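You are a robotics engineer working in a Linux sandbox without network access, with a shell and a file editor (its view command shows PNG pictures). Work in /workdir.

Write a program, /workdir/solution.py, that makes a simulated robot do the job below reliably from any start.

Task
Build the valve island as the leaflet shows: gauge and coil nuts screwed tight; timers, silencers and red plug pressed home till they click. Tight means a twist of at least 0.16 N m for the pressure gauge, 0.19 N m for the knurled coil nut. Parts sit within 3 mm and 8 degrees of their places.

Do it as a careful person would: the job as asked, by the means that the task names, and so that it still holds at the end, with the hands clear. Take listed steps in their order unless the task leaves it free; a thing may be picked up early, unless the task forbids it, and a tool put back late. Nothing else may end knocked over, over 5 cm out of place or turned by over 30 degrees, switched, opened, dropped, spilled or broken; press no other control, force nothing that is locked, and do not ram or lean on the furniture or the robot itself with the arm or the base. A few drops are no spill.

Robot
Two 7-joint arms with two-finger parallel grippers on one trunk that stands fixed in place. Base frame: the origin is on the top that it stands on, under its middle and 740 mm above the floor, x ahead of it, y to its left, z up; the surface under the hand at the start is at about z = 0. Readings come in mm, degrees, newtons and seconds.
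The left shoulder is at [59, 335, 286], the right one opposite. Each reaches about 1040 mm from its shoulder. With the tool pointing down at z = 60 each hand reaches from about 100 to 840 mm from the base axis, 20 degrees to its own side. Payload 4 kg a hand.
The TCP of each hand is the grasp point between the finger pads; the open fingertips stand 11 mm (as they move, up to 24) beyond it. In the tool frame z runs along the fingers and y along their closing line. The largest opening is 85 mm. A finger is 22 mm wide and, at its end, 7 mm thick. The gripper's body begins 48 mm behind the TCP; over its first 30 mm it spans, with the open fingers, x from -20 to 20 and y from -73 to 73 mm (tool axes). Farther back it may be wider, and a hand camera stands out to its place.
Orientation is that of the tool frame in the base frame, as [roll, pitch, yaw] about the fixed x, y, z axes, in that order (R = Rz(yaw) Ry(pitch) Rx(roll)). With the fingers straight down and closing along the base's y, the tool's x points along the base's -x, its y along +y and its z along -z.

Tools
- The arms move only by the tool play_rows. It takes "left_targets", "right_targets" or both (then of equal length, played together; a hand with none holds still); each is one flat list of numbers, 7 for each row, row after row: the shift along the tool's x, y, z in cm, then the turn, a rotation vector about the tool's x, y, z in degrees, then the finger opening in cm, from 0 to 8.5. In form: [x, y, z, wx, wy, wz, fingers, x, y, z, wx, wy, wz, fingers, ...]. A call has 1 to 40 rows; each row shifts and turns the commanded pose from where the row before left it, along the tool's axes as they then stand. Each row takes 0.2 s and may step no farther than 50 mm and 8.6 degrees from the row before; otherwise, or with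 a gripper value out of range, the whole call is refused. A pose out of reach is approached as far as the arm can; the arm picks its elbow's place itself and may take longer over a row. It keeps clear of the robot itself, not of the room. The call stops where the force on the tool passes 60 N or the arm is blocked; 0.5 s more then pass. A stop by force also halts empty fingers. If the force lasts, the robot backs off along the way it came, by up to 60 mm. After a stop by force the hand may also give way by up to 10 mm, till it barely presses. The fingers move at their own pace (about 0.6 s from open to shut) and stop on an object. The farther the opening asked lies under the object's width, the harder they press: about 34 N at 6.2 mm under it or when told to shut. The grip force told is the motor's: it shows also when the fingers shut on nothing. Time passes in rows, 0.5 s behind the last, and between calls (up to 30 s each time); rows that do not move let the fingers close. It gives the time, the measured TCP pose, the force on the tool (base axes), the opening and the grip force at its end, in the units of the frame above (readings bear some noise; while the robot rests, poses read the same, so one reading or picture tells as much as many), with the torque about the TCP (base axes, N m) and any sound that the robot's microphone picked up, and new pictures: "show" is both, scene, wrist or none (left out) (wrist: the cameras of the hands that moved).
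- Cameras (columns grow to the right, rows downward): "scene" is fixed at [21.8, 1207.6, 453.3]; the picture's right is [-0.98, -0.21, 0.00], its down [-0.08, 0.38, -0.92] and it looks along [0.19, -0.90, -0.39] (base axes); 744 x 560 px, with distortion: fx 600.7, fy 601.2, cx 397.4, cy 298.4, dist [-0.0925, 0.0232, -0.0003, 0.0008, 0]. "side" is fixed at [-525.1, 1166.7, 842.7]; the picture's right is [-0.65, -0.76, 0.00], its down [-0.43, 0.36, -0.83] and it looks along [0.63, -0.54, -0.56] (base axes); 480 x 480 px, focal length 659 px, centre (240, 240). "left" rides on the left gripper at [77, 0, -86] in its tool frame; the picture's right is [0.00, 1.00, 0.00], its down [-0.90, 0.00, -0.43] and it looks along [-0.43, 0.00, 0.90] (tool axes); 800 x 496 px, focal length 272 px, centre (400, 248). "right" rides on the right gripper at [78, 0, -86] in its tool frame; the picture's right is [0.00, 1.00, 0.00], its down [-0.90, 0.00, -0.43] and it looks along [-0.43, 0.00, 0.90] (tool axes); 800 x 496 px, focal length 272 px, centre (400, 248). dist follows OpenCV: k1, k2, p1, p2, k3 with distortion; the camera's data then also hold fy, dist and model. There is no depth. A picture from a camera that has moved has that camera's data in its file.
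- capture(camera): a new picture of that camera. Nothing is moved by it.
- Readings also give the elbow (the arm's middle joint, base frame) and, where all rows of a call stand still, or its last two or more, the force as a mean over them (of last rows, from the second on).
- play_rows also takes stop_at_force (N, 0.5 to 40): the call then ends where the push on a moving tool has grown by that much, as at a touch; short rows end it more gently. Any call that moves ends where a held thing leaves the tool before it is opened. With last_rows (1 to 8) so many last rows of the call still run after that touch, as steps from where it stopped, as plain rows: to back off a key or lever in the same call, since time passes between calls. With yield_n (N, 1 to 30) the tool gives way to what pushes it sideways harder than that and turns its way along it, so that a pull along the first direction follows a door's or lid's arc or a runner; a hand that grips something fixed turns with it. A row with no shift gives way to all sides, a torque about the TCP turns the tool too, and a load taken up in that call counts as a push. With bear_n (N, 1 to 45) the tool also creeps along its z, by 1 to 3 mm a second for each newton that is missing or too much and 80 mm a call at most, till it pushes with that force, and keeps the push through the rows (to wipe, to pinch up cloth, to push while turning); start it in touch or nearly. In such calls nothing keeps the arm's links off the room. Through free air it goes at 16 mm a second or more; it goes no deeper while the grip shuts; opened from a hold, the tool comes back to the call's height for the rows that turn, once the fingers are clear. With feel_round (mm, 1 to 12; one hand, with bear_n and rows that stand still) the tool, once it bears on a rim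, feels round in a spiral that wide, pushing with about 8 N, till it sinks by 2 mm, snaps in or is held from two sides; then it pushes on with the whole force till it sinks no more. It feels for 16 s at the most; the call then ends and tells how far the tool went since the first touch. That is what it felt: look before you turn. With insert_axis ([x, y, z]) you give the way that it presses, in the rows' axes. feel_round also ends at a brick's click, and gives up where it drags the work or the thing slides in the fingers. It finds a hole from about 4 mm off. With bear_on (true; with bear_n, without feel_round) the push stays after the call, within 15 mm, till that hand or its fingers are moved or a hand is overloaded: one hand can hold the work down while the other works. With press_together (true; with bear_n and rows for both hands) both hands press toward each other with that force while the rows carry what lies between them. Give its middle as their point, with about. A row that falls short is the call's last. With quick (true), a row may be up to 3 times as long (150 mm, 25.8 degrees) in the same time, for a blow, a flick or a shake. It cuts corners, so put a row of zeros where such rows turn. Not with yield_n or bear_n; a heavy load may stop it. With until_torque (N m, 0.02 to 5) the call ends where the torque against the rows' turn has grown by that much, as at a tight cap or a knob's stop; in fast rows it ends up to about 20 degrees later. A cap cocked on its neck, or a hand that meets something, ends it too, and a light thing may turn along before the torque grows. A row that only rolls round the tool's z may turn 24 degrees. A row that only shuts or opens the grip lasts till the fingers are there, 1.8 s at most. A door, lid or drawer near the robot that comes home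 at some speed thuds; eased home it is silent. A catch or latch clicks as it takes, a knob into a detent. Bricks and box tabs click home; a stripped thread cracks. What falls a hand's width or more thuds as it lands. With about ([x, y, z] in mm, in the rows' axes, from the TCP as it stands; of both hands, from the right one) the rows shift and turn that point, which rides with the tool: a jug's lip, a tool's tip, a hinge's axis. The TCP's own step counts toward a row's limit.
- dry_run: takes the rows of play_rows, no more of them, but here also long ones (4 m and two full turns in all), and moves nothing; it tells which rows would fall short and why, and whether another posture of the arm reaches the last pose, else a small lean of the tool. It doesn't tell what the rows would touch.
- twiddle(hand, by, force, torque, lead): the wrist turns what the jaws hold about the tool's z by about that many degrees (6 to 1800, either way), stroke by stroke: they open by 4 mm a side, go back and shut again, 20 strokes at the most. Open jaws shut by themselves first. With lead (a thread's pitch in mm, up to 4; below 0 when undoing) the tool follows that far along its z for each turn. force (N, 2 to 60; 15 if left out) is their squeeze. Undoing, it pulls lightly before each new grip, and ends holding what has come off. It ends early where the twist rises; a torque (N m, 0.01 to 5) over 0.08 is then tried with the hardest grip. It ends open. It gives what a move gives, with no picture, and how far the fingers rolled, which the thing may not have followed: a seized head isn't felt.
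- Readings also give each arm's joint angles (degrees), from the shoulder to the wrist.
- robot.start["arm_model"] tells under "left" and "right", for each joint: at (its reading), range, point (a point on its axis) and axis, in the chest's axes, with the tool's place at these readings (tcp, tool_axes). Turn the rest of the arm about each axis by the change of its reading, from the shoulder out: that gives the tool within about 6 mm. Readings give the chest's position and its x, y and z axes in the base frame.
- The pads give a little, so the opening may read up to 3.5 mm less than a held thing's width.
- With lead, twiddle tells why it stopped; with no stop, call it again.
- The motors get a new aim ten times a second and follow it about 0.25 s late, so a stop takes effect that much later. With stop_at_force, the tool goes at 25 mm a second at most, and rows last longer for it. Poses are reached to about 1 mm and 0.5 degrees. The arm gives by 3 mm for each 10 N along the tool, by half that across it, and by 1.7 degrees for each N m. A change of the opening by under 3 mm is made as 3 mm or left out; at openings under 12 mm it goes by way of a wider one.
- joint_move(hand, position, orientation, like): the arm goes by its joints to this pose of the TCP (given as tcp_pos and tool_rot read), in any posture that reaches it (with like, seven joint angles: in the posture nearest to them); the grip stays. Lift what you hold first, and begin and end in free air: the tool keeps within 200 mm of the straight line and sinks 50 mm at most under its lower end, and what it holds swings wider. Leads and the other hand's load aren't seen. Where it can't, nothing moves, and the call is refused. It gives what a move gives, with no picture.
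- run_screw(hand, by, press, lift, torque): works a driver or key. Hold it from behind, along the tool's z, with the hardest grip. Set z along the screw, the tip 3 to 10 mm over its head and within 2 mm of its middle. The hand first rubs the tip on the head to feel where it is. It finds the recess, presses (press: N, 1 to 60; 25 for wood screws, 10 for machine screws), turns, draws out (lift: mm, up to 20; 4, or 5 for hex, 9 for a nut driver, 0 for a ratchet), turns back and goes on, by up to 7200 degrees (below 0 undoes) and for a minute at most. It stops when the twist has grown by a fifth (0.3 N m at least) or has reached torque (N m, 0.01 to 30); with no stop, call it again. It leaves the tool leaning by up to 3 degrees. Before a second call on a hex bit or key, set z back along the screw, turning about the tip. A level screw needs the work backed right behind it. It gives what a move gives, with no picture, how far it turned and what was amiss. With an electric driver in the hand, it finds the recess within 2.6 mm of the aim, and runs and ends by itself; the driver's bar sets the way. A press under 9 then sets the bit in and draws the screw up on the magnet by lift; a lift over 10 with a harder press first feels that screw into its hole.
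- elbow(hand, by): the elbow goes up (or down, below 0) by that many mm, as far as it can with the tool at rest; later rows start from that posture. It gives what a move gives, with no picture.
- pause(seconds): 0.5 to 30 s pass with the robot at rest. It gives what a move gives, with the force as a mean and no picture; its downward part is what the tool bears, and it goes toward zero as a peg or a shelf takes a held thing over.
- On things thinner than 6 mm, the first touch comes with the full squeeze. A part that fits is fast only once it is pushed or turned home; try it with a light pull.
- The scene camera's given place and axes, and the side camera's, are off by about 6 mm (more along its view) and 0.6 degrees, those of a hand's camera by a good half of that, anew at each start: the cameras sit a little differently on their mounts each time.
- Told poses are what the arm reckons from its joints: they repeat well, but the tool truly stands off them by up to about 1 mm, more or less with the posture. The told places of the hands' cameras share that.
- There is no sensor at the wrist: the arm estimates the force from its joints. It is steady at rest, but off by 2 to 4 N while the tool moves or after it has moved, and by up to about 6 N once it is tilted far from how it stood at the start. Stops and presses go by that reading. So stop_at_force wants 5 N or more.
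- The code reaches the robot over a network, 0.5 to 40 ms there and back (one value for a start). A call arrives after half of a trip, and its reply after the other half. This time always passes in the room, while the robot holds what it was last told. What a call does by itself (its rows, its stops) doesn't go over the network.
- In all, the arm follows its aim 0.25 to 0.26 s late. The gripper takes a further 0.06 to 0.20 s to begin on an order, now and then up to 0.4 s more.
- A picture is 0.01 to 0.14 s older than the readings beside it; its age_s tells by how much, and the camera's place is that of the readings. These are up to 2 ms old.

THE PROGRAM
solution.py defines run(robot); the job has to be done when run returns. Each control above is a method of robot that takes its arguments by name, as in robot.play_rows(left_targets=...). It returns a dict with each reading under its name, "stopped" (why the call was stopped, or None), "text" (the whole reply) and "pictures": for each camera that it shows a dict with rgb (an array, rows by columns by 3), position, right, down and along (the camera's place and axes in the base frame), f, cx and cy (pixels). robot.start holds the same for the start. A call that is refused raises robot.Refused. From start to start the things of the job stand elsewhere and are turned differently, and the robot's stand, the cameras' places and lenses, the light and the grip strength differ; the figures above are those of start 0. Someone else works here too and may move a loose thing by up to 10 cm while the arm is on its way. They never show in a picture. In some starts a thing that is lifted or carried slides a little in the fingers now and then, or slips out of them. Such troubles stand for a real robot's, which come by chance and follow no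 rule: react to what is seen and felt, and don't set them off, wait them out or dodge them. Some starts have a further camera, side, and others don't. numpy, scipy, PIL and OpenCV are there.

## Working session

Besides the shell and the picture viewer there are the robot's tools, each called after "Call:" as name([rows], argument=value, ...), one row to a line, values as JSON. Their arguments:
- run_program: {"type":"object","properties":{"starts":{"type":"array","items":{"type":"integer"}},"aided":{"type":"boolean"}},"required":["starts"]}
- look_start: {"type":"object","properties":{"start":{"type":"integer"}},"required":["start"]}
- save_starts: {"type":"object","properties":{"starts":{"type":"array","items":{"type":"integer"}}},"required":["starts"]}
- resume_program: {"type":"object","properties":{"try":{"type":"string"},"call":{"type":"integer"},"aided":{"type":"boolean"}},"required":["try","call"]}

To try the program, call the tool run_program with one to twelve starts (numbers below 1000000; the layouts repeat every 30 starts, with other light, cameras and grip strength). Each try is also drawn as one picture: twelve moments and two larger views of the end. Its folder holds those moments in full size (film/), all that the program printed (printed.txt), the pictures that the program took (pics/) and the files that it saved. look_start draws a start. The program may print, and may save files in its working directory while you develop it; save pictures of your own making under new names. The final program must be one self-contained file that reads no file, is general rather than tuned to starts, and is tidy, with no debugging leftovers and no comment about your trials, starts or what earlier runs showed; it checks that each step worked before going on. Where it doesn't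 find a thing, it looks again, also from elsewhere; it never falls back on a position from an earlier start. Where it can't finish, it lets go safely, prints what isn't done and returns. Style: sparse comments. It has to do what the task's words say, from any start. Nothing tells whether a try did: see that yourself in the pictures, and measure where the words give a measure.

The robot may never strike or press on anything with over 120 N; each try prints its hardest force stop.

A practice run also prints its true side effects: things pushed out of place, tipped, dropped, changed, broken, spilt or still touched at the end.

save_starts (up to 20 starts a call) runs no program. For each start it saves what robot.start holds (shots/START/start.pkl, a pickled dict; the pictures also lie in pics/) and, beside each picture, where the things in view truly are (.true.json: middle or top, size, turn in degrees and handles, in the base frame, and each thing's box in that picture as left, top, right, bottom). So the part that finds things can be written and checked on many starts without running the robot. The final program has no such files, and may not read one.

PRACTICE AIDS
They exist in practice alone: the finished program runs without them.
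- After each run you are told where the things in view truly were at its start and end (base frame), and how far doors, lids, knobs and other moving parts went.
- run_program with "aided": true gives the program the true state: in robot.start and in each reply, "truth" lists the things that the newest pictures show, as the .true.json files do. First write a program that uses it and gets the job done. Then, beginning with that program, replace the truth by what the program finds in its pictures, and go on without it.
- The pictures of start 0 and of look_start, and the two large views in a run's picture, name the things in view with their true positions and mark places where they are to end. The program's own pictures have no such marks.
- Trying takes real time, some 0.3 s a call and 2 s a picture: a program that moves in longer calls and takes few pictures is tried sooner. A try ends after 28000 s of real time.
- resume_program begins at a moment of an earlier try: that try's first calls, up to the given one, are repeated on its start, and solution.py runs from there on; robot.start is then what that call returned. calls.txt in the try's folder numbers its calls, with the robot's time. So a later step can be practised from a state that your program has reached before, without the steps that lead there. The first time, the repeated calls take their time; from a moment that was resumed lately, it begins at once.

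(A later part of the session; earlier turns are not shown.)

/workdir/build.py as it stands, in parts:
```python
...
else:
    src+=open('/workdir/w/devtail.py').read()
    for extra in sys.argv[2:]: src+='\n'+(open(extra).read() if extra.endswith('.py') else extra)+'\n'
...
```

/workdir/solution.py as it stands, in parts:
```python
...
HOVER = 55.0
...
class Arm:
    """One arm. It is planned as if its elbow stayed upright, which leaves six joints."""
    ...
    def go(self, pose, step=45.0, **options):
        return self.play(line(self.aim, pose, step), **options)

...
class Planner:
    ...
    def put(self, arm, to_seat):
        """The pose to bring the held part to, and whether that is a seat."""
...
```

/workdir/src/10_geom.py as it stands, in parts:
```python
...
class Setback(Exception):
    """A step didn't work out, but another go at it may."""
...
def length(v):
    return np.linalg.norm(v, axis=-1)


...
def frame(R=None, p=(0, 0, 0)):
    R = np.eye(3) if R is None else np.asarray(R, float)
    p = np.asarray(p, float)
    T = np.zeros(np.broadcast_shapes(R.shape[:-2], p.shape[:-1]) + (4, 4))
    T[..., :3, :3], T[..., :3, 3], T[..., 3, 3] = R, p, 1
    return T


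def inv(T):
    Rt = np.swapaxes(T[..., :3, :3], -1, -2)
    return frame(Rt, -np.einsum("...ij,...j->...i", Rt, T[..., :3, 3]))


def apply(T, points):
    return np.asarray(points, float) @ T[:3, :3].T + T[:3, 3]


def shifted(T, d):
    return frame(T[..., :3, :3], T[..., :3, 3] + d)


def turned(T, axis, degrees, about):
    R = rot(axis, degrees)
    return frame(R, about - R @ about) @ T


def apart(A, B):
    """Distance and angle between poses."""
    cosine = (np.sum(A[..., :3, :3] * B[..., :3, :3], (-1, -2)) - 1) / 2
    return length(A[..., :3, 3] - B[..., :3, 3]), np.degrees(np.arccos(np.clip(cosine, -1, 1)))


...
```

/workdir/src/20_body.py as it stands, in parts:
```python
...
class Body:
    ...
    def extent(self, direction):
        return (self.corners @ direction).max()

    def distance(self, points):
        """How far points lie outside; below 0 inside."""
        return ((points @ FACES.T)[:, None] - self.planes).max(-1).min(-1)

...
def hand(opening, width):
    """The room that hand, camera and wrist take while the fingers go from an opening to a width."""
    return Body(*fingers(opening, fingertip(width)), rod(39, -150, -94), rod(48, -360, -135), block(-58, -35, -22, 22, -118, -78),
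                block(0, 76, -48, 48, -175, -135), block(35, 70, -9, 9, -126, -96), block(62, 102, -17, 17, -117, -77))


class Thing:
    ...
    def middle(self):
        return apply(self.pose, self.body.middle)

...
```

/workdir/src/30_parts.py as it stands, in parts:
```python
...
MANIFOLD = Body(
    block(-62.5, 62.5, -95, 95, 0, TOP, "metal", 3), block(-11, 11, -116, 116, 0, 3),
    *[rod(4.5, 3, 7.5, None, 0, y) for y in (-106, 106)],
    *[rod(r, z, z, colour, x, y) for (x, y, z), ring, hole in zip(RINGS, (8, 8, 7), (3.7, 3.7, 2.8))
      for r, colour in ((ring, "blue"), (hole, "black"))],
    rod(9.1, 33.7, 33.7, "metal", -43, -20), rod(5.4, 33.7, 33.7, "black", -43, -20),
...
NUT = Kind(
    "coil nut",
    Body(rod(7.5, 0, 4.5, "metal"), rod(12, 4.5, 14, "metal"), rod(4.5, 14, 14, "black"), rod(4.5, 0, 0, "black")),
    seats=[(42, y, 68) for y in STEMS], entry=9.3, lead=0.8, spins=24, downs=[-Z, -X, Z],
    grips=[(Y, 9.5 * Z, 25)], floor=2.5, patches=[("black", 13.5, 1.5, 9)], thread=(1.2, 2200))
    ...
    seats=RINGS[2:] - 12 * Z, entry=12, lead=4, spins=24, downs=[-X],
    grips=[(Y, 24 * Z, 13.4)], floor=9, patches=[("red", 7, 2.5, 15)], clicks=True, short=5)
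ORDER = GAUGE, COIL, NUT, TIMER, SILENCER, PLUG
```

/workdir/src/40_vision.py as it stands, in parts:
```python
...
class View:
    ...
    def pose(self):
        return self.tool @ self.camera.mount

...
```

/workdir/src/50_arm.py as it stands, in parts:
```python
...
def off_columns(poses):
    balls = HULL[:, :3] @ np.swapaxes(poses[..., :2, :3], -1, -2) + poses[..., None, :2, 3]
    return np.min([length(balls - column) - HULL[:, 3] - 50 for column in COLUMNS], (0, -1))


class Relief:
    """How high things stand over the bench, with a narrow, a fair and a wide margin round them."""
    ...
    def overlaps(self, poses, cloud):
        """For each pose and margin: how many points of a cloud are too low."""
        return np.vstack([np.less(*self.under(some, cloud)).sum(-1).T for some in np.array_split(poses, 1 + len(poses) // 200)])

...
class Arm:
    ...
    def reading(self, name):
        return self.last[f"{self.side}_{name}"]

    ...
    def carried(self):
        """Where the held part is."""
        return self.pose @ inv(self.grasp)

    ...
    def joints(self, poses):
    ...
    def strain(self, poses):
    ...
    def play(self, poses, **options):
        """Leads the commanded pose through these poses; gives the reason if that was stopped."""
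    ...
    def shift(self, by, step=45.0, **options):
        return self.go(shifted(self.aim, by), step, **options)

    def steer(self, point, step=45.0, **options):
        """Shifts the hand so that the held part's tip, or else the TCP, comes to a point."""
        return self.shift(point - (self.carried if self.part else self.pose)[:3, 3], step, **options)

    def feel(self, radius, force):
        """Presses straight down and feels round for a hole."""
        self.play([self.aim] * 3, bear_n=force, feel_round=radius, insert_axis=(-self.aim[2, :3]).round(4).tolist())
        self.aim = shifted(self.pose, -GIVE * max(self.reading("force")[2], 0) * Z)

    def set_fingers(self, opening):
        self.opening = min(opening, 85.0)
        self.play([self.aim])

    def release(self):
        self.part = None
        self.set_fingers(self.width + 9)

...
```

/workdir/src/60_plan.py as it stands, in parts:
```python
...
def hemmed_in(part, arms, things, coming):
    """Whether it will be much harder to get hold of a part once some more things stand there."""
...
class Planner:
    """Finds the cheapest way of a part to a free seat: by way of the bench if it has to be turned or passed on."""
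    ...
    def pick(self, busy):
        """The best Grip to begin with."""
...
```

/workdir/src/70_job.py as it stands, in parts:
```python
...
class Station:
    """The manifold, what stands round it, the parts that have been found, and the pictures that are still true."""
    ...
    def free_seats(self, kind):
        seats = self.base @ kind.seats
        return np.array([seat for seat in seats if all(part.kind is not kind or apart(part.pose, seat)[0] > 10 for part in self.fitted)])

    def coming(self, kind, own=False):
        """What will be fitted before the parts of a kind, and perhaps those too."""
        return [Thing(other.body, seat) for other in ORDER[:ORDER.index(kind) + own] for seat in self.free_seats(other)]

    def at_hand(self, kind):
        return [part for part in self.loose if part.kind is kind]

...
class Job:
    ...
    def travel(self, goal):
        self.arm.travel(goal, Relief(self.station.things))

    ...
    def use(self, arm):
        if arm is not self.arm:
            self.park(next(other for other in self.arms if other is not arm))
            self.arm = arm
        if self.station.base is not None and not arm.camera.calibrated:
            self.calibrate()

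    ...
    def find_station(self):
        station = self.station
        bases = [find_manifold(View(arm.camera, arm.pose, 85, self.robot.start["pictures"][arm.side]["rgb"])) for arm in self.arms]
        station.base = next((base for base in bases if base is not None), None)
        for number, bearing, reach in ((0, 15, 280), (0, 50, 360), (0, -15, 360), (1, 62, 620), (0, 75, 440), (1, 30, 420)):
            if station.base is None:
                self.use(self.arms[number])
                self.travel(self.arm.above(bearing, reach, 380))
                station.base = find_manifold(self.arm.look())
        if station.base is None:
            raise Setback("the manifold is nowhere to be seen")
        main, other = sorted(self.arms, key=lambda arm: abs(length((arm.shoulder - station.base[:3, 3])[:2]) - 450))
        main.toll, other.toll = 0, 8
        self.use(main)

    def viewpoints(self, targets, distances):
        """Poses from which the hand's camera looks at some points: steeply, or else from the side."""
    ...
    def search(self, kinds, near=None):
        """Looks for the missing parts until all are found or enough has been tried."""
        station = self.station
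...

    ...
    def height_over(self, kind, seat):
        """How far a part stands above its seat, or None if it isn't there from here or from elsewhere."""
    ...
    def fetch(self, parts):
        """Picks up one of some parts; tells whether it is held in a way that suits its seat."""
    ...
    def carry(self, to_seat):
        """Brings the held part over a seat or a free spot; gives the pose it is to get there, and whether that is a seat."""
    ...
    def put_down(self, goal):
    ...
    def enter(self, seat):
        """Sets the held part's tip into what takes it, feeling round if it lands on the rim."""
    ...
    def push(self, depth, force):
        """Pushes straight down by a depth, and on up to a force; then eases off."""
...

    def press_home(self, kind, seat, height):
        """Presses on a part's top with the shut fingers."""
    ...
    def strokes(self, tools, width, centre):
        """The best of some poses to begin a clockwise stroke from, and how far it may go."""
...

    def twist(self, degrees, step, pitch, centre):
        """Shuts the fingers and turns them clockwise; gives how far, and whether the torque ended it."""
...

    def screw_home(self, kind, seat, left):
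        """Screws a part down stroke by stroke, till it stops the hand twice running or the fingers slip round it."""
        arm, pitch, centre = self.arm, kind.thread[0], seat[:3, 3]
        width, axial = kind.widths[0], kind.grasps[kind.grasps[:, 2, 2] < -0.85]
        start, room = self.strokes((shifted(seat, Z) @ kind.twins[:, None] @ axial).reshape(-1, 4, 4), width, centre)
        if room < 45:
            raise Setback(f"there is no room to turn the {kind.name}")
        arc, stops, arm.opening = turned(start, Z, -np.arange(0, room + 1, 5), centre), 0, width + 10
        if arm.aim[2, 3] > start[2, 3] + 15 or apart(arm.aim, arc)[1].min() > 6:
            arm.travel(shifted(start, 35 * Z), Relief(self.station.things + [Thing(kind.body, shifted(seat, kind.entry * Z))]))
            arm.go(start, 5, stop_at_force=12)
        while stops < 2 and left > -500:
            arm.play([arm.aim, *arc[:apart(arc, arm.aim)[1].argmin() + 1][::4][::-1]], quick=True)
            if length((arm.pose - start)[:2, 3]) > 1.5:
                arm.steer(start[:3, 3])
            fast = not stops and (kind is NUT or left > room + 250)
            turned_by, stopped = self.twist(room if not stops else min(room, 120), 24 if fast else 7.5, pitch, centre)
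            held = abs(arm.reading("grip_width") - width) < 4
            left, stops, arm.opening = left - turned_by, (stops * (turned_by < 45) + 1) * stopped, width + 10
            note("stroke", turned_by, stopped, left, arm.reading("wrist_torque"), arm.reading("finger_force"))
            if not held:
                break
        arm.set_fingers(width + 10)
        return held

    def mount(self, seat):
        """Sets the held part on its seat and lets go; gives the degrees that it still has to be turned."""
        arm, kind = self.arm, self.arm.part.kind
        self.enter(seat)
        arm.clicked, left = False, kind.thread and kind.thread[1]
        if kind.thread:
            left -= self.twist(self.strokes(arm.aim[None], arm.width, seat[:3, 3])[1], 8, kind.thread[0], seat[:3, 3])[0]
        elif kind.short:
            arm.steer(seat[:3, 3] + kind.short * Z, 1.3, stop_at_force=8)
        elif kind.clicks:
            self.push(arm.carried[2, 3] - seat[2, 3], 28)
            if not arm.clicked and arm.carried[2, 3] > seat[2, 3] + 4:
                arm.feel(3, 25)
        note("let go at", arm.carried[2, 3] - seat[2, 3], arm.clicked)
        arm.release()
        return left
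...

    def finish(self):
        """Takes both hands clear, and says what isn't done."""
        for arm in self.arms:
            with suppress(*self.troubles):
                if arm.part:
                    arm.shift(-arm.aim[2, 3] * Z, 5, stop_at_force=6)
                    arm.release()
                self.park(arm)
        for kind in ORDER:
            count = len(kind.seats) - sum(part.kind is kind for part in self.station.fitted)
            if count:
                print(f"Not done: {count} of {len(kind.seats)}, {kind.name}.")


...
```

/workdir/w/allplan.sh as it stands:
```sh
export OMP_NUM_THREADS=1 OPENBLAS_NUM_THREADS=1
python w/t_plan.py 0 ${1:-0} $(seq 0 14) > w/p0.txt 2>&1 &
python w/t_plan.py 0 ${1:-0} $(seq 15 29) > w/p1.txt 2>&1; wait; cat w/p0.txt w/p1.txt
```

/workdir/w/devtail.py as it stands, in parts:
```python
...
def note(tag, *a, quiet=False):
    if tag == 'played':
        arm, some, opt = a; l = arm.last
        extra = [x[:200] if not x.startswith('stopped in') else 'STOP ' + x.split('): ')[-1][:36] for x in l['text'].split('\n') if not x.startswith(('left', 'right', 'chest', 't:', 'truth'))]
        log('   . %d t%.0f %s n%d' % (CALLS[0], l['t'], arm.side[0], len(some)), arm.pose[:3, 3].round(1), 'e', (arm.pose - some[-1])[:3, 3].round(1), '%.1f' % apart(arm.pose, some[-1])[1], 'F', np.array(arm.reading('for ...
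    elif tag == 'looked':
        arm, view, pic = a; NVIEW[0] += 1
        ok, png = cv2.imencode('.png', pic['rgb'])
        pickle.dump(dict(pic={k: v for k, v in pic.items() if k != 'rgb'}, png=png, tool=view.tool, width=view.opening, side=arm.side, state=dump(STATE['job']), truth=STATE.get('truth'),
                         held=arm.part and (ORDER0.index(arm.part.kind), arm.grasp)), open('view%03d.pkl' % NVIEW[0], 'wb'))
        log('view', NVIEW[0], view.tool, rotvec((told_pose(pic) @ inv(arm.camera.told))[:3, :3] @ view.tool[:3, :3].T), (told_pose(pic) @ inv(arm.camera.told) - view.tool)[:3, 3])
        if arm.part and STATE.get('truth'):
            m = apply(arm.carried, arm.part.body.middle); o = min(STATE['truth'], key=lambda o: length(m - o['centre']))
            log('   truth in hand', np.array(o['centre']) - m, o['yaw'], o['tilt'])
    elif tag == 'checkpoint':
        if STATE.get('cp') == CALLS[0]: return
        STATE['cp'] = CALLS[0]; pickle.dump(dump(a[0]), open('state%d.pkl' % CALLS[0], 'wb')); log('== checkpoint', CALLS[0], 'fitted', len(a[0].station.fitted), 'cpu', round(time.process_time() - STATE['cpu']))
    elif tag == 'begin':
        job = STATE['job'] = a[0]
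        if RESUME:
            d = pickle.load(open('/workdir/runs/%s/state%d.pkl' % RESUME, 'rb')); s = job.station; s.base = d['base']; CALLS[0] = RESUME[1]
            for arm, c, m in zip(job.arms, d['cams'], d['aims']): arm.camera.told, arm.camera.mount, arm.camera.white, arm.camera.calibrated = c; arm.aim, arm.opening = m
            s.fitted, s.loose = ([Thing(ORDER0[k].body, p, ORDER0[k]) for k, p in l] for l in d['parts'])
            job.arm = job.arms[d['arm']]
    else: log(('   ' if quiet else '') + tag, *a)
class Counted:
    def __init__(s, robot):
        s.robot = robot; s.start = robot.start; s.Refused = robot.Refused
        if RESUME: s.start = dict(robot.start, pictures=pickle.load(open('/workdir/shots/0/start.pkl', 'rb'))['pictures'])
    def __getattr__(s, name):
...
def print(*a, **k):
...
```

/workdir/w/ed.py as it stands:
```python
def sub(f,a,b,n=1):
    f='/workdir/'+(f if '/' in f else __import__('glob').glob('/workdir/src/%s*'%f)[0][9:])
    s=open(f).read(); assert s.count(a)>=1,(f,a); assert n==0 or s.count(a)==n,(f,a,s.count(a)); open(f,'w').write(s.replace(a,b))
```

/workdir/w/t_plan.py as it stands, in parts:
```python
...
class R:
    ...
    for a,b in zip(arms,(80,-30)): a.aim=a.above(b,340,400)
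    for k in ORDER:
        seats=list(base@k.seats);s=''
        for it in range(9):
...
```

```bash
cd /workdir && python - <<'E'
exec(open('w/ed.py').read())
s=open('src/70_job.py').read()
a=s.index('    def screw_home('); 
new='''    def screw_home(self, kind, seat, left):
        """Screws a part down till it stops the hand again and again, or the fingers slip round it.

        Tells whether it stopped where its thread should end.
        """
        arm, pitch, centre = self.arm, kind.thread[0], seat[:3, 3]
        width, axial = kind.widths[0], kind.grasps[kind.grasps[:, 2, 2] < -0.85]
        start, room = self.strokes((shifted(seat, Z) @ kind.twins[:, None] @ axial).reshape(-1, 4, 4), width, centre)
        if room < 45:
            raise Setback(f"there is no room to turn the {kind.name}")
        arc, stops, arm.opening = turned(start, Z, -np.arange(0, room + 1, 5), centre), 0, width + 10
        if arm.aim[2, 3] > start[2, 3] + 15 or apart(arm.aim, arc)[1].min() > 6:
            arm.travel(shifted(start, 35 * Z), Relief(self.station.things + [Thing(kind.body, shifted(seat, kind.entry * Z))]))
            arm.go(start, 5, stop_at_force=12)
        while stops < (3 if left < 300 else 6) and left > -600:
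            arm.play([arm.aim, *arc[:apart(arc, arm.aim)[1].argmin() + 1][::4][::-1]], quick=True)
            if length((arm.pose - start)[:2, 3]) > 1.5:
                arm.steer(start[:3, 3])
            fast = not stops and (kind is NUT or left > room + 250)
            turned_by, stopped = self.twist(room if not stops else min(room, 120), 24 if fast else 7.5, pitch, centre)
            held = abs(arm.reading("grip_width") - width) < 4
            left, stops, arm.opening = left - turned_by, (stops * (turned_by < 45) + 1) * stopped, width + 10
            note("stroke", turned_by, stopped, left, arm.reading("wrist_torque"), arm.reading("finger_force"))
            if not held:
                arm.set_fingers(width + 10)
                raise Setback(f"the {kind.name} didn't stay on its seat")
        arm.set_fingers(width + 10)
        return stops == 3

    def mount(self, seat):
        """Sets the held part on its seat and lets go; gives the degrees that it still has to be turned."""
        arm, kind = self.arm, self.arm.part.kind
        self.enter(seat)
        arm.clicked, left = False, kind.thread and kind.thread[1]
        if kind.thread:
            left -= self.twist(self.strokes(arm.aim[None], arm.width, seat[:3, 3])[1], 8, kind.thread[0], seat[:3, 3])[0]
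        elif kind.short:
            arm.steer(seat[:3, 3] + kind.short * Z, 1.3, stop_at_force=8)
        elif kind.clicks:
            self.push(arm.carried[2, 3] - seat[2, 3], 28)
            if not arm.clicked and arm.carried[2, 3] > seat[2, 3] + 4:
                arm.feel(3, 25)
        note("let go at", arm.carried[2, 3] - seat[2, 3], arm.clicked)
        arm.release()
        return left

    def fasten(self, kind, seat, left):
        """Screws or presses home a part that stands on its seat; where no stop or click tells of that, it looks."""
        arm = self.arm
        for attempt in range(4):
            home = self.screw_home(kind, seat, left) if kind.thread else arm.clicked or not kind.clicks
            if arm.aim[2, 3] < seat[2, 3] + kind.body.extent(Z) + 35:
                arm.shift(HOVER * Z)
            height = 0 if home else self.height_over(kind, seat)
            if height is None:
                raise Setback(f"the {kind.name} didn't stay on its seat")
            if home or height < 2 and (kind.thread or attempt > 1):
                self.station.fitted.append(Thing(kind.body, seat, kind))
                arm.failed_poses = []
                return
            if kind.thread:
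                left = height / kind.thread[0] * 360
            else:
                self.press_home(kind, seat, height)
        raise Setback(f"the {kind.name} doesn't go home")

    def advance(self, kind):
        """Brings a part of a kind to its seat, or a step nearer; tells whether all of the kind are fitted."""
        station = self.station
        self.search([kind], self.arm.pose[:3, 3])
        if station.at_hand(kind):
            goal, seated = self.carry(self.fetch(station.at_hand(kind)))
            if seated:
                self.fasten(kind, goal, self.mount(goal))
            else:
                self.put_down(goal)
        else:
            seat = next((seat for seat in station.free_seats(kind) if self.height_over(kind, seat) is not None), None)
            if seat is None:
                raise Setback(f"no {kind.name} is to be seen")
            self.arm.clicked = False
            self.fasten(kind, seat, kind.thread and kind.thread[1])
        return not len(station.free_seats(kind))

    def make_way(self):
        """Moves off a part that the growing island would hem in; tells whether there is none left."""
        station = self.station
        self.search(ORDER)
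        for part in station.loose:
            near = MANIFOLD.distance(apply(inv(station.base), part.middle[None]))[0] < 40
            if near and hemmed_in(part, self.arms, station.things, station.coming(part.kind, own=True)):
                self.fetch([part])
                self.put_down(self.carry(False)[0])
                return False
        return True

    def get_clear(self):
        """Puts down what the hand holds, and lifts it out of the work."""
        arm = self.arm
        if arm and arm.part:
            self.put_down(self.carry(False)[0])
        elif arm and arm.aim[2, 3] < 125:
            arm.shift(HOVER * Z)

    def persist(self, step, tries):
        """Repeats a step until it tells that it is done; tells whether that came about."""
        for _ in range(tries):
            note("checkpoint", self)
            try:
                if self.arm and self.arm.part:
                    self.get_clear()
                if step():
                    return True
            except self.troubles as trouble:
                print(f"Trying again: {trouble}.")
                with suppress(*self.troubles):
                    self.get_clear()
        return False

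    def build(self):
        if self.persist(self.find_station, 3):
            self.persist(self.make_way, 5)
            for kind in ORDER:
                if not self.persist(partial(self.advance, kind), 9 + 4 * len(kind.seats)):
                    break

'''
b=s.index('    def finish(self):')
s=s[:a]+new+s[b:]
s=s.replace('''        main.toll, other.toll = 0, 8
        self.use(main)
''','''        main.toll, other.toll = 0, 8
        self.use(main)
        return True
''')
open('src/70_job.py','w').write(s)
s=open('w/devtail.py').read()
s=s.replace('''            job.arm = job.arms[d['arm']]
''','''            job.arm = job.arms[d['arm']]
            main, other = sorted(job.arms, key=lambda arm: abs(length((arm.shoulder - s.base[:3, 3])[:2]) - 450)); other.toll = 8
            job.find_station = lambda: True
            if s.fitted: job.make_way = lambda: True
            adv = job.advance; job.advance = lambda kind: not len(s.free_seats(kind)) or adv(kind)
''')
open('w/devtail.py','w').write(s)
s=open('w/t_plan.py').read()
s=s.replace('''    for k in ORDER:
        seats=list''','''    arms[1-arms.index(busy)].toll=8
    S=Station();S.base=base;S.loose=loose;s=''
    for p in list(loose):
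        if MANIFOLD.distance(apply(inv(base),p.middle[None]))[0]<40 and hemmed_in(p,arms,S.things,S.coming(p.kind,True)):
          try:
            G=Planner([p],base@p.kind.seats,base,arms,S.things).pick(busy);arm=G.arm;loose.remove(p);arm.grasp=inv(p.pose)@G.tool;arm.width=G.width
            p.pose=Planner([p],base@p.kind.seats,base,arms,S.things+S.coming(p.kind)).put(arm,False)[0];loose.append(p)
            s+=' early %s %s%d'%(p.kind.name,arm.side[0],G.cost)
          except Setback: s+=' earlyFAIL'
    out.append(s)
    for k in ORDER:
        seats=list''')
open('w/t_plan.py','w').write(s)
E
time bash w/allplan.sh; bash w/allplan.sh 1 | grep -E "FAIL|early|!"
```

```text
0 16 | l0/5| l2/6 l11/9 l^0/0 l0/11| l0/10 l0/10 l0/11| l3/20 l13/17 l^8/4 l0/9| l^0/0 l2/11 l^1/0 l2/13| l^2/0 l2/21 13s
1 16  early red plug r96| r^1/1 r13/8| r0/6 r0/6 r0/9| r0/10 r0/10 r0/10| r0/5 r0/5 r0/14| r14/13 r*0/0 r5/8| r5/25 8s
2 16 | l0/3| l0/6 l0/6 l3/20| l0/10 l0/10 l1/10| l0/5 l1/5 l*2/2 l0/7| l*0/0 l5/7 l^3/0 l5/10| l16/18 7s
3 16 | r1/2| r1/6 r4/6 r^0/0 r0/9| r0/10 r0/10 r1/10| r0/5 r3/13 r15/8| r3/13 r*1/0 r5/7| r^20/0 r5/18 18s
4 16 | r3/2| r0/6 r0/6 r13/9| r0/10 r1/10 r5/10| r0/5 r0/5 r4/15| r*12/2 r5/10 r^6/0 l13/18| FAIL 15s
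5 16 | r1/3| r0/6 r0/6 r2/14| r0/10 r0/10 r0/10| r0/5 r0/5 r1/7| l14/17 l^15/8 r5/7| r3/25 4s
6 16 | r0/2| r0/6 r4/6 r*8/2 r0/9| r0/10 r0/10 r0/10| r0/5 r2/5 r6/8| r*3/0 r5/10 r^3/0 l14/18| FAIL 13s
7 16 | l^1/0 l6/8| l0/6 l0/6 l2/20| l4/10 l4/12 l8/13| l1/5 l0/13 l0/15| l9/8 l*0/0 l2/13| l*0/0 l5/18 11s
8 16 | r1/3| r1/6 r0/9 r4/9| r0/10 r0/10 r0/10| r0/5 r0/5 r*3/0 r0/7| r^1/0 r5/7 r^3/0 r8/6| l*8/8 r5/18 10s
9 16 | l3/3| l0/6 l0/6 l5/11| l0/10 l0/10 l5/10| l0/11 l8/20 l*6/5 l0/7| l15/4 l^9/0 l5/10| l*0/0 l5/18 6s
10 16 | l0/3| l0/6 l3/6 l*12/2 l0/9| l0/10 l0/10 l3/12| l1/5 l1/5 l4/15| l6/13 l^6/0 l5/10| l*0/0 l5/18 4s
11 16 | l0/3| l2/6 l3/6 l4/20| l0/10 l3/10 l3/10| l0/5 l2/13 l*8/0 l0/7| l6/8 l*0/0 l2/13| l^7/0 l5/18 7s
12 16 | l*5/7 l7/8| l0/6 l0/9 l*2/2 l0/11| l1/10 l5/12 r22/22| l0/5 l5/8 l4/14| l*17/0 l5/7 l^8/4 l2/13| l*4/0 l2/21 9s
13 16 | r0/2| r0/6 r0/6 l11/22| r0/10 r0/10 r14/10| r0/5 r2/5 r13/7| r^17/0 r8/5 FAIL| FAIL 19s
14 16 | l^0/0 l12/4| l0/6 l0/6 l6/14| l0/10 l6/10 l2/12| l2/13 l2/20 l*16/5 l0/7| l5/8 l10/10| l^3/0 l2/21 9s
15 16 | l0/5| l0/6 l10/9 l*0/0 l0/11| l0/10 l2/12 l9/13| l0/12 l1/13 l^0/0 l0/9| l*3/0 l5/7 l^5/0 l2/13| l13/16 12s
16 16 | l0/3| l0/6 l0/6 l1/9| l0/10 l4/10 l11/10| l0/5 l2/13 l*5/5 l0/7| l13/13 l*5/0 l5/10| l*0/0 l5/18 7s
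17 16 | r^3/3 r11/5| r0/6 r0/6 r10/9| r0/10 r3/10 r11/10| r1/5 r^2/0 r0/5 r^1/0 r0/7| r*0/0 r5/10 l^13/8 l13/18| FAIL 30s
18 16 | l0/3| l0/6 l0/6 l0/9| l0/10 l2/10 l^15/1 l0/10| l0/11 l3/13 r^9/8 l1/7| l*4/0 l5/7 l^5/0 l2/13| l6/18 11s
19 16 | r0/2| r0/6 r0/6 l11/18| r0/10 r0/10 r8/14| r0/5 r0/5 r5/14| r6/14 r^3/0 r5/10| r*13/0 r5/18 6s
20 16 | l0/3| l0/6 l0/6 l0/9| l0/10 l0/10 l0/10| l0/11 l1/13 l^10/4 l0/7| l5/8 l*2/2 l2/13| l2/22 5s
21 16 | l0/3| l0/6 l0/6 l^1/0 l0/9| l1/10 l6/10 l6/10| l0/5 l0/5 l0/15| l2/13 l5/13| l^6/0 l2/22 9s
22 16 | r0/2| r0/6 r1/6 r9/9| r0/10 r0/10 r0/10| r0/5 r0/5 r0/14| l10/19 l^8/8 r5/8| r^6/0 r5/25 6s
23 16 | r1/2| r0/6 l8/16 r*3/0 r0/9| r0/10 r0/10 r1/10| r0/5 r0/5 r1/14| r8/13 r^19/0 r5/7| r^4/0 r5/18 17s
24 16 | l1/3| l0/6 l0/6 l3/9| l0/10 l2/12 l14/10| l0/5 l3/5 l5/15| l15/11 l*0/0 l5/10| l5/22 10s
25 16 | r6/5| r0/6 r0/6 r1/9| r0/10 r0/10 r5/14| r0/5 r8/5 r*0/0 r0/7| r*8/2 r5/7 r^5/0 r5/10| r3/25 10s
26 16 | l0/3| l1/6 l3/6 l3/14| l0/10 l0/10 l0/10| l0/5 l0/11 l*2/2 l0/7| l*0/0 l6/8 l^5/0 l5/10| l*9/0 l5/18 6s
27 16 | l0/3| l0/6 l*2/3 l0/9 l^4/2 l0/11| l1/10 l2/12 l6/12| l0/5 l1/7 l0/14| l*0/0 l2/11 l*0/0 l2/13| l^5/0 l2/21 7s
28 16 | r^0/0 r10/6| r0/6 r^0/0 r0/6 r^4/4 r0/9| r0/10 r0/10 r2/10| r0/5 r2/5 r14/8| r15/14 r^13/1 l13/18| FAIL 22s
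29 16 | l4/3| l0/6 l0/10 l5/8| l0/10 l0/10 l5/10| l0/5 l2/5 l*2/2 l0/7| l*5/5 l5/7 l^3/0 l5/10| l*0/0 l5/18 8s
1 16  early red plug r99| r^2/3 r6/8| r0/6 r0/6 r0/9| r0/10 r0/10 r0/10| r0/5 r0/5 r0/14| r6/13 r*12/2 r5/8| r5/25 9s
4 16 | r3/2| r0/6 r0/6 r13/9| r0/10 r1/10 r5/10| r0/5 r0/5 r4/15| r4/14 r^6/0 l13/18| FAIL 15s
6 16 | r0/2| r0/6 r4/6 r*8/2 r0/9| r0/10 r0/10 r0/10| r0/5 r2/5 r6/8| r17/14 l36/18| FAIL 12s
13 16  early silencer r104| r0/2| r0/6 r0/6 l11/22| r0/10 r0/10 r14/10| r0/5 r2/5 r13/7| r5/10 r^10/0 l13/18| FAIL 22s
17 16 | r^1/0 r11/5| r0/6 r0/6 r10/9| r0/10 r3/10 r11/10| r1/5 r^2/0 r0/5 r^1/0 r0/7| r*20/0 r8/5 l^13/8 l13/18| FAIL 32s
28 16 | r^0/0 r10/6| r0/6 r^0/0 r0/6 r^4/4 r0/9| r0/10 r0/10 r2/10| r0/5 r2/5 r14/8| l12/19 l^22/9 l13/18| FAIL 23s
real	2m45.339s
user	5m8.444s
sys	0m7.733s
```

```bash
cd /workdir && cat > w/t_seat.py <<'E'
__name__='x'
exec(open('/workdir/w/t_plan.py').read())
st=int(sys.argv[1]);k=ORDER[int(sys.argv[2])]
rb=R(st);arms=[Arm(rb,s) for s in ('left','right')]
S=Station();S.base=frame(p=[*CENT[st],0]);rel=Relief(S.things+S.coming(k))
for seat in S.base@k.seats:
  for g,w in zip(k.grasps,k.widths):
    tools=shifted(seat,k.short*Z)@k.twins@g
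    tilt=np.degrees(np.arccos(-tools[0,2,2]))
    if tilt>68: continue
    print('tilt %.0f'%tilt,'cam','up' if tools[0,2,0]>0 else 'down', 'tcp z %.1f'%tools[0,2,3])
    ov=rel.overlaps(tools,hand(w+10,w).cloud);oc=off_columns(tools)
    for i,t in enumerate(tools):
        if ov[i,0]<3: print('    lean to %4.0f'%np.degrees(np.arctan2(-t[1,2],-t[0,2])),ov[i],'col %.0f'%oc[i],[(round(a.strain(t)),a.joints(t).round().astype(int).tolist()) for a in arms])
E
python w/t_seat.py 4 5
```

```text
tilt 60 cam down tcp z 57.9
    lean to -165 [  0  20 160] col -16 [(3012, [-137, 59, 144, 39, 40, -17]), (2008, [109, 62, 88, -70, 66, -33])]
tilt 45 cam down tcp z 61.1
    lean to -165 [  0  19 147] col -14 [(3012, [-130, 47, 154, 55, 29, -25]), (1007, [104, 54, 89, -60, 55, -47])]
tilt 30 cam down tcp z 63.5
    lean to -165 [  0  20 147] col -7 [(3012, [-115, 35, 163, 86, 23, -39]), (1004, [96, 49, 88, -43, 47, -68])]
tilt 15 cam down tcp z 65.1
    lean to -165 [  0  14 146] col -0 [(3013, [-81, 23, 167, 117, 17, -35]), (1004, [88, 48, 83, -20, 47, -93])]
    lean to -120 [  0  20 122] col 23 [(1005, [-70, 21, 154, 40, 18, 10]), (0, [83, 43, 95, -12, 29, -147])]
    lean to -105 [  0  12 136] col 38 [(1004, [-65, 22, 151, 29, 21, 12]), (1004, [80, 42, 96, -3, 27, -172])]
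    lean to  -60 [  1  35 209] col 64 [(1004, [-47, 23, 146, 8, 26, 6]), (0, [73, 45, 90, 19, 36, 118])]
    lean to   -0 [  0  16 253] col 62 [(1004, [-23, 23, 147, -14, 24, -9]), (0, [71, 54, 68, 16, 64, 63])]
tilt 0 cam down tcp z 65.6
    lean to -180 [  0   8 168] col 16 [(2008, [-38, 17, 160, 0, 3, 127]), (0, [79, 51, 74, 0, 56, -116])]
    lean to -180 [  0   0 164] col 17 [(2008, [-38, 17, 160, 0, 3, 112]), (0, [79, 51, 74, 0, 56, -131])]
    lean to -180 [  0   4 140] col 11 [(2008, [-38, 17, 160, 0, 3, 97]), (0, [79, 51, 74, 0, 56, -146])]
    lean to -180 [  0   3 103] col 12 [(2008, [-38, 17, 160, 0, 3, 82]), (2, [79, 51, 74, 0, 56, -161])]
    lean to -180 [ 0  4 97] col 18 [(2008, [-38, 17, 160, 0, 3, 67]), (1004, [79, 51, 74, 0, 56, -176])]
    lean to -180 [  0   5 110] col 27 [(2008, [-38, 17, 160, 0, 3, 52]), (4, [79, 51, 74, 0, 56, 169])]
    lean to -180 [ 0  5 97] col 27 [(2008, [-38, 17, 160, 0, 3, 37]), (1, [79, 51, 74, 0, 56, 154])]
    lean to -180 [  0   5 111] col 27 [(2008, [-38, 17, 160, 0, 3, 22]), (0, [79, 51, 74, 0, 56, 139])]
    lean to -180 [  0   4 144] col 25 [(2008, [-38, 17, 160, 0, 3, 7]), (0, [79, 51, 74, 0, 56, 124])]
    lean to -180 [  0   1 164] col 25 [(2008, [-38, 17, 160, 0, 3, -8]), (0, [79, 51, 74, 0, 56, 109])]
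    lean to -180 [  0   8 165] col 27 [(2008, [-38, 17, 160, 0, 3, -23]), (0, [79, 51, 74, 0, 56, 94])]
    lean to -180 [  0   0 163] col 27 [(2008, [-38, 17, 160, 0, 3, -38]), (0, [79, 51, 74, 0, 56, 79])]
    lean to -180 [  0   8 162] col 27 [(2008, [-38, 17, 160, 0, 3, -53]), (0, [79, 51, 74, 0, 56, 64])]
    lean to -180 [  0   0 164] col 17 [(2008, [-38, 17, 160, 0, 3, -68]), (0, [79, 51, 74, 0, 56, 49])]
    lean to -180 [  0   4 140] col 11 [(2008, [-38, 17, 160, 0, 3, -83]), (0, [79, 51, 74, 0, 56, 34])]
    lean to -180 [  0   3 103] col 12 [(2008, [-38, 17, 160, 0, 3, -98]), (0, [79, 51, 74, 0, 56, 19])]
    lean to -180 [ 0  4 97] col 18 [(2008, [-38, 17, 160, 0, 3, -113]), (0, [79, 51, 74, 0, 56, 4])]
    lean to -180 [  0   5 116] col 15 [(2008, [-38, 17, 160, 0, 3, -128]), (0, [79, 51, 74, 0, 56, -11])]
tilt 15 cam up tcp z 65.1
    lean to   -0 [  0  16 253] col 36 [(2008, [-23, 23, 147, -14, 24, 171]), (0, [71, 54, 68, 16, 64, -117])]
    lean to -165 [  0  14 140] col -0 [(3013, [-81, 23, 167, 117, 17, 145]), (1004, [88, 48, 83, -20, 47, 87])]
    lean to -120 [  0  20 122] col 23 [(1009, [-70, 21, 154, 40, 18, -170]), (0, [83, 43, 95, -12, 29, 33])]
    lean to -105 [  0  12 136] col 38 [(1008, [-65, 22, 151, 29, 21, -168]), (0, [80, 42, 96, -3, 27, 8])]
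    lean to  -60 [  1  35 209] col 28 [(2008, [-47, 23, 146, 8, 26, -174]), (0, [73, 45, 90, 19, 36, -62])]
tilt 30 cam up tcp z 63.5
    lean to -165 [  0  20 150] col -7 [(3012, [-115, 35, 163, 86, 23, 141]), (1004, [96, 49, 88, -43, 47, 112])]
tilt 45 cam up tcp z 61.1
    lean to -165 [  0  19 156] col -14 [(3013, [-130, 47, 154, 55, 29, 155]), (1007, [104, 54, 89, -60, 55, 133])]
tilt 60 cam up tcp z 57.9
    lean to -165 [  0  20 161] col -16 [(3014, [-137, 59, 144, 39, 40, 163]), (2008, [109, 62, 88, -70, 66, 147])]
```

```bash
cd /workdir && python - <<'E'
exec(open('w/ed.py').read())
sub('30','grips=[(Y, 24 * Z, 13.4)], floor=9,','grips=[(Y, 28.5 * Z, 13.4)], floor=12.5,')
E
python w/t_seat.py 4 5 | grep -v "lean to -180" | cut -c1-140 | head -70; python w/t_seat.py 4 4 | grep -v "lean to -180 \[  0 .* (0, \[7" | cut -c1-140 | awk '/tilt/{p=($2>20&&$2<50)} p' 
```

```text
tilt 60 cam down tcp z 62.4
    lean to -165 [  0  13 138] col -16 [(3012, [-137, 58, 144, 38, 41, -16]), (2008, [109, 61, 88, -70, 67, -34])]
tilt 45 cam down tcp z 65.6
    lean to -165 [  0  11 126] col -14 [(3012, [-130, 46, 154, 53, 30, -23]), (1007, [104, 54, 89, -60, 55, -47])]
    lean to   90 [  2  27 210] col -16 [(2008, [55, 46, 155, -55, 29, 25]), (3012, [83, 90, 0, -7, 134, -11])]
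tilt 30 cam down tcp z 68.0
    lean to -165 [  0  12 119] col -7 [(3012, [-115, 33, 163, 80, 23, -33]), (1004, [96, 49, 88, -42, 47, -68])]
    lean to -105 [  0  14 128] col 46 [(2, [-76, 31, 141, 24, 37, 6]), (2008, [81, 39, 113, -117, 4, -57])]
tilt 15 cam down tcp z 69.6
    lean to -165 [  0  12 107] col -0 [(2012, [-81, 20, 166, 107, 16, -24]), (1004, [88, 47, 82, -20, 47, -94])]
    lean to -135 [ 1 19 85] col 11 [(1006, [-75, 20, 158, 52, 17, 9]), (0, [85, 43, 92, -17, 35, -126])]
    lean to -120 [ 0 12 79] col 23 [(1005, [-70, 20, 154, 37, 19, 14]), (0, [83, 42, 95, -12, 30, -148])]
    lean to -105 [ 0  4 83] col 38 [(1004, [-65, 21, 151, 27, 22, 14]), (1004, [80, 42, 96, -3, 28, -172])]
    lean to  -90 [  0   4 114] col 53 [(1004, [-59, 21, 149, 19, 24, 13]), (2, [77, 42, 95, 7, 28, 162])]
    lean to  -75 [  0  10 133] col 63 [(1004, [-53, 22, 147, 13, 26, 10]), (0, [75, 43, 94, 14, 32, 138])]
    lean to  -60 [  1  19 154] col 64 [(1004, [-47, 22, 146, 7, 27, 6]), (0, [73, 44, 90, 18, 37, 119])]
    lean to  -45 [  1  23 169] col 64 [(1004, [-41, 22, 145, 2, 28, 2]), (0, [71, 46, 86, 20, 43, 102])]
    lean to  -15 [  2  24 179] col 64 [(1004, [-29, 22, 146, -8, 27, -6]), (0, [70, 51, 74, 18, 57, 75])]
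    lean to   -0 [  0   7 194] col 62 [(1004, [-23, 22, 147, -14, 26, -10]), (0, [71, 54, 67, 16, 64, 63])]
    lean to   15 [  1  12 190] col 51 [(1004, [-17, 21, 149, -20, 24, -13]), (0, [72, 57, 61, 13, 71, 52])]
    lean to   30 [  0   5 182] col 36 [(1004, [-12, 21, 151, -28, 22, -14]), (0, [73, 60, 55, 10, 77, 40])]
    lean to   45 [  0   7 178] col 21 [(1005, [-6, 20, 155, -39, 19, -13]), (0, [75, 62, 50, 7, 82, 28])]
    lean to   75 [  0   6 134] col 4 [(1009, [2, 19, 162, -79, 15, 6]), (2, [79, 64, 44, 1, 86, 4])]
    lean to   90 [  0   4 133] col -3 [(2013, [4, 20, 167, -111, 16, 26]), (1004, [81, 64, 45, -2, 86, -9])]
tilt 0 cam down tcp z 70.1
tilt 15 cam up tcp z 69.6
    lean to   -0 [  0   7 194] col 36 [(1008, [-23, 22, 147, -14, 26, 170]), (0, [71, 54, 67, 16, 64, -117])]
    lean to   15 [  1  12 190] col 45 [(1007, [-17, 21, 149, -20, 24, 167]), (0, [72, 57, 61, 13, 71, -128])]
    lean to   30 [  0   5 182] col 36 [(1007, [-12, 21, 151, -28, 22, 166]), (0, [73, 60, 55, 10, 77, -140])]
    lean to   45 [  0   7 178] col 21 [(1008, [-6, 20, 155, -39, 19, 167]), (0, [75, 62, 50, 7, 82, -152])]
    lean to   75 [  0   6 134] col 4 [(2013, [2, 19, 162, -79, 15, -174]), (1006, [79, 64, 44, 1, 86, -176])]
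    lean to   90 [  0   4 126] col -3 [(2013, [4, 20, 167, -111, 16, -154]), (2008, [81, 64, 45, -2, 86, 171])]
    lean to -165 [  0  12 101] col -0 [(2013, [-81, 20, 166, 107, 16, 156]), (1004, [88, 47, 82, -20, 47, 86])]
    lean to -135 [ 1 19 85] col 11 [(2010, [-75, 20, 158, 52, 17, -171]), (0, [85, 43, 92, -17, 35, 54])]
    lean to -120 [ 0 12 79] col 23 [(1008, [-70, 20, 154, 37, 19, -166]), (0, [83, 42, 95, -12, 30, 32])]
    lean to -105 [ 0  4 83] col 38 [(1007, [-65, 21, 151, 27, 22, -166]), (0, [80, 42, 96, -3, 28, 8])]
    lean to  -90 [  0   4 114] col 43 [(1007, [-59, 21, 149, 19, 24, -167]), (0, [77, 42, 95, 7, 28, -18])]
    lean to  -75 [  0  10 133] col 35 [(2008, [-53, 22, 147, 13, 26, -170]), (0, [75, 43, 94, 14, 32, -42])]
    lean to  -60 [  1  19 154] col 28 [(2008, [-47, 22, 146, 7, 27, -174]), (0, [73, 44, 90, 18, 37, -61])]
    lean to  -45 [  1  23 169] col 25 [(2008, [-41, 22, 145, 2, 28, -178]), (0, [71, 46, 86, 20, 43, -78])]
    lean to  -15 [  2  24 179] col 29 [(2008, [-29, 22, 146, -8, 27, 174]), (0, [70, 51, 74, 18, 57, -105])]
tilt 30 cam up tcp z 68.0
    lean to -165 [  0  12 122] col -7 [(3012, [-115, 33, 163, 80, 23, 147]), (1004, [96, 49, 88, -42, 47, 112])]
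    lean to -105 [  0  14 128] col 46 [(1006, [-76, 31, 141, 24, 37, -174]), (2008, [81, 39, 113, -117, 4, 123])]
tilt 45 cam up tcp z 65.6
    lean to   90 [  2  27 222] col -16 [(2009, [55, 46, 155, -55, 29, -155]), (3016, [83, 90, 0, -7, 134, 169])]
    lean to -165 [  0  11 135] col -14 [(3013, [-130, 46, 154, 53, 30, 157]), (1007, [104, 54, 89, -60, 55, 133])]
tilt 60 cam up tcp z 62.4
    lean to   90 [  2  36 256] col -18 [(2010, [63, 59, 145, -39, 40, -163]), (3015, [83, 94, 0, -11, 145, 168])]
    lean to -165 [  0  13 139] col -16 [(3014, [-137, 58, 144, 38, 41, 164]), (2008, [109, 61, 88, -70, 67, 146])]
tilt 45 cam down tcp z 67.1
    lean to -180 [ 0  0 53] col 69 [(2008, [-125, 43, 148, 65, 40, -13]), (1004, [106, 51, 98, -52, 60, -36])]
    lean to -165 [ 0  2 41] col 84 [(1004, [-116, 42, 139, 49, 45, 0]), (1004, [107, 47, 110, -67, 50, -31])]
    lean to -105 [ 0  0 16] col 141 [(0, [-84, 46, 112, 16, 66, 9]), (2008, [79, 42, 145, -176, 52, 1])]
    lean to  -90 [ 0  0 18] col 152 [(0, [-76, 47, 108, 11, 69, 6]), (1007, [65, 42, 143, 157, 49, -2])]
    lean to  -75 [ 0  0 30] col 163 [(0, [-68, 48, 106, 5, 71, 3]), (1004, [55, 42, 136, 128, 43, 3])]
    lean to  -60 [ 0  0 79] col 169 [(0, [-60, 48, 105, 0, 72, 0]), (0, [50, 43, 126, 98, 42, 16])]
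    lean to  165 [ 0  0 85] col 48 [(2008, [-134, 47, 158, 89, 38, -37]), (3, [103, 55, 85, -41, 71, -37])]
tilt 30 cam down tcp z 69.5
    lean to -180 [ 0  0 48] col 75 [(2008, [-109, 30, 152, 74, 30, -3]), (0, [98, 44, 100, -41, 49, -51])]
    lean to -165 [ 0  0 27] col 83 [(1007, [-104, 30, 145, 53, 33, 9]), (0, [98, 40, 109, -52, 39, -54])]
    lean to -120 [ 0  0 25] col 128 [(0, [-86, 34, 127, 22, 47, 14]), (1006, [86, 33, 129, -128, 16, -28])]
    lean to -105 [ 0  0 10] col 138 [(0, [-80, 35, 123, 16, 50, 12]), (1007, [78, 33, 131, -173, 14, -4])]
    lean to  -90 [ 0  0 13] col 149 [(0, [-73, 36, 120, 10, 53, 8]), (1006, [70, 33, 130, 140, 15, 21])]
    lean to  -75 [ 0  0 36] col 159 [(0, [-67, 37, 118, 5, 55, 4]), (1, [64, 34, 126, 101, 20, 41])]
    lean to  -60 [ 0  0 74] col 166 [(0, [-60, 37, 118, 0, 55, 0]), (0, [59, 36, 120, 74, 27, 51])]
    lean to   90 [  0   2 162] col 9 [(2009, [-9, 41, 171, -137, 46, 47]), (1, [81, 62, 55, -5, 92, -8])]
    lean to  150 [  0  12 102] col 10 [(3012, [-112, 40, 171, 135, 45, -46]), (0, [94, 51, 81, -27, 68, -41])]
    lean to  165 [ 0  0 69] col 45 [(2009, [-112, 31, 160, 103, 31, -23]), (0, [96, 47, 91, -33, 59, -47])]
tilt 30 cam up tcp z 69.5
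    lean to   90 [  0   2 160] col 9 [(2009, [-9, 41, 171, -137, 46, -133]), (1005, [81, 62, 55, -5, 92, 172])]
    lean to  150 [  0  12 101] col 10 [(3012, [-112, 40, 171, 135, 45, 134]), (0, [94, 51, 81, -27, 68, 139])]
    lean to  165 [ 0  0 69] col 45 [(2010, [-112, 31, 160, 103, 31, 157]), (0, [96, 47, 91, -33, 59, 133])]
    lean to  180 [ 0  0 48] col 75 [(3012, [-109, 30, 152, 74, 30, 177]), (0, [98, 44, 100, -41, 49, 129])]
    lean to -165 [ 0  0 27] col 83 [(2011, [-104, 30, 145, 53, 33, -171]), (0, [98, 40, 109, -52, 39, 126])]
    lean to -120 [ 0  0 15] col 128 [(3, [-86, 34, 127, 22, 47, -166]), (1006, [86, 33, 129, -128, 16, 152])]
    lean to -105 [ 0  0 10] col 138 [(3, [-80, 35, 123, 16, 50, -168]), (2011, [78, 33, 131, -173, 14, 176])]
    lean to  -90 [ 0  0 13] col 139 [(1004, [-73, 36, 120, 10, 53, -172]), (1007, [70, 33, 130, 140, 15, -159])]
    lean to  -75 [ 0  0 36] col 139 [(1004, [-67, 37, 118, 5, 55, -176]), (1, [64, 34, 126, 101, 20, -139])]
    lean to  -60 [ 0  0 74] col 139 [(1004, [-60, 37, 118, 0, 55, 180]), (0, [59, 36, 120, 74, 27, -129])]
tilt 45 cam up tcp z 67.1
    lean to  165 [ 0  0 85] col 48 [(2008, [-134, 47, 158, 89, 38, 143]), (3, [103, 55, 85, -41, 71, 143])]
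    lean to  180 [ 0  0 53] col 69 [(2011, [-125, 43, 148, 65, 40, 167]), (1004, [106, 51, 98, -52, 60, 144])]
    lean to -165 [ 0  2 41] col 84 [(2008, [-116, 42, 139, 49, 45, 180]), (1004, [107, 47, 110, -67, 50, 149])]
    lean to -120 [ 0  0 27] col 130 [(1004, [-92, 45, 117, 22, 62, -170]), (2009, [93, 42, 141, -149, 47, -178])]
    lean to -105 [ 0  0 16] col 141 [(1004, [-84, 46, 112, 16, 66, -171]), (3012, [79, 42, 145, -176, 52, -179])]
    lean to  -90 [ 0  0 18] col 152 [(1004, [-76, 47, 108, 11, 69, -174]), (2011, [65, 42, 143, 157, 49, 178])]
    lean to  -75 [ 0  0 30] col 163 [(1004, [-68, 48, 106, 5, 71, -177]), (2008, [55, 42, 136, 128, 43, -177])]
    lean to  -60 [ 0  0 79] col 169 [(1004, [-60, 48, 105, 0, 72, 180]), (3, [50, 43, 126, 98, 42, -164])]
tilt 45 cam down tcp z 67.1
    lean to -135 [ 2 16 84] col -17 [(3012, [-106, 43, 149, 37, 34, -11]), (1005, [98, 48, 105, -97, 35, -39])]
    lean to -120 [ 0  0 27] col 4 [(1006, [-93, 42, 144, 30, 40, -4]), (1006, [92, 46, 114, -130, 29, -22])]
    lean to -105 [ 0  2 61] col 16 [(0, [-81, 42, 139, 25, 44, 0]), (1004, [83, 45, 118, -167, 28, -5])]
    lean to   60 [ 0  0 79] col 17 [(0, [36, 42, 138, -24, 45, 0]), (2008, [75, 90, 0, 14, 133, 20])]
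    lean to   75 [ 0  0 32] col 7 [(5, [48, 42, 143, -29, 40, 4]), (2009, [79, 90, 0, 4, 135, 5])]
    lean to   90 [ 0 10 72] col -14 [(2008, [61, 43, 149, -36, 35, 10]), (3012, [83, 90, 0, -7, 135, -10])]
tilt 30 cam down tcp z 69.5
    lean to -120 [ 0  0 26] col -5 [(2008, [-84, 30, 153, 40, 28, -4]), (1006, [87, 43, 101, -58, 16, -99])]
    lean to -105 [ 0  0 39] col 14 [(1004, [-73, 30, 149, 30, 31, 2]), (1004, [82, 42, 104, -41, 5, -133])]
    lean to  -90 [ 0  2 91] col 23 [(1004, [-63, 30, 145, 23, 35, 4]), (1004, [77, 42, 104, 54, 8, 115])]
    lean to  -15 [  2  10 102] col 64 [(0, [-18, 31, 136, -2, 42, -1]), (0, [65, 60, 61, 32, 69, 65])]
    lean to   60 [ 0  0 75] col 16 [(1004, [29, 30, 148, -29, 32, -2]), (2008, [76, 86, 0, 9, 122, 19])]
    lean to   75 [ 0  0 46] col -2 [(2008, [39, 30, 153, -38, 28, 3]), (3012, [79, 86, 0, 2, 124, 5])]
    lean to   90 [ 0 19 70] col -19 [(2008, [50, 30, 158, -51, 24, 13]), (3012, [82, 86, 0, -5, 123, -9])]
tilt 30 cam up tcp z 69.5
    lean to   60 [ 0  0 75] col 16 [(2008, [29, 30, 148, -29, 32, 178]), (2010, [76, 86, 0, 9, 122, -161])]
    lean to   75 [ 0  0 46] col -2 [(3012, [39, 30, 153, -38, 28, -177]), (4016, [79, 86, 0, 2, 124, -175])]
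    lean to   90 [ 0 19 81] col -19 [(2011, [50, 30, 158, -51, 24, -167]), (4016, [82, 86, 0, -5, 123, 171])]
    lean to -120 [ 0  0 26] col -5 [(3012, [-84, 30, 153, 40, 28, 176]), (1006, [87, 43, 101, -58, 16, 81])]
    lean to -105 [ 0  0 39] col 14 [(2008, [-73, 30, 149, 30, 31, -178]), (1004, [82, 42, 104, -41, 5, 47])]
    lean to  -90 [ 0  2 91] col 23 [(2008, [-63, 30, 145, 23, 35, -176]), (1004, [77, 42, 104, 54, 8, -65])]
    lean to  -15 [  2  10 102] col 38 [(1004, [-18, 31, 136, -2, 42, 179]), (0, [65, 60, 61, 32, 69, -115])]
tilt 45 cam up tcp z 67.1
    lean to   60 [ 0  0 79] col 17 [(1004, [36, 42, 138, -24, 45, 180]), (2009, [75, 90, 0, 14, 133, -160])]
    lean to   75 [ 0  0 32] col 7 [(1009, [48, 42, 143, -29, 40, -176]), (3013, [79, 90, 0, 4, 135, -175])]
    lean to   90 [ 0 10 74] col -14 [(3012, [61, 43, 149, -36, 35, -170]), (3016, [83, 90, 0, -7, 135, 170])]
    lean to -135 [ 2 16 86] col -17 [(3016, [-106, 43, 149, 37, 34, 169]), (1005, [98, 48, 105, -97, 35, 141])]
    lean to -120 [ 0  0 27] col 4 [(2010, [-93, 42, 144, 30, 40, 176]), (1007, [92, 46, 114, -130, 29, 158])]
    lean to -105 [ 0  2 58] col 16 [(1004, [-81, 42, 139, 25, 44, 180]), (2008, [83, 45, 118, -167, 28, 175])]
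```

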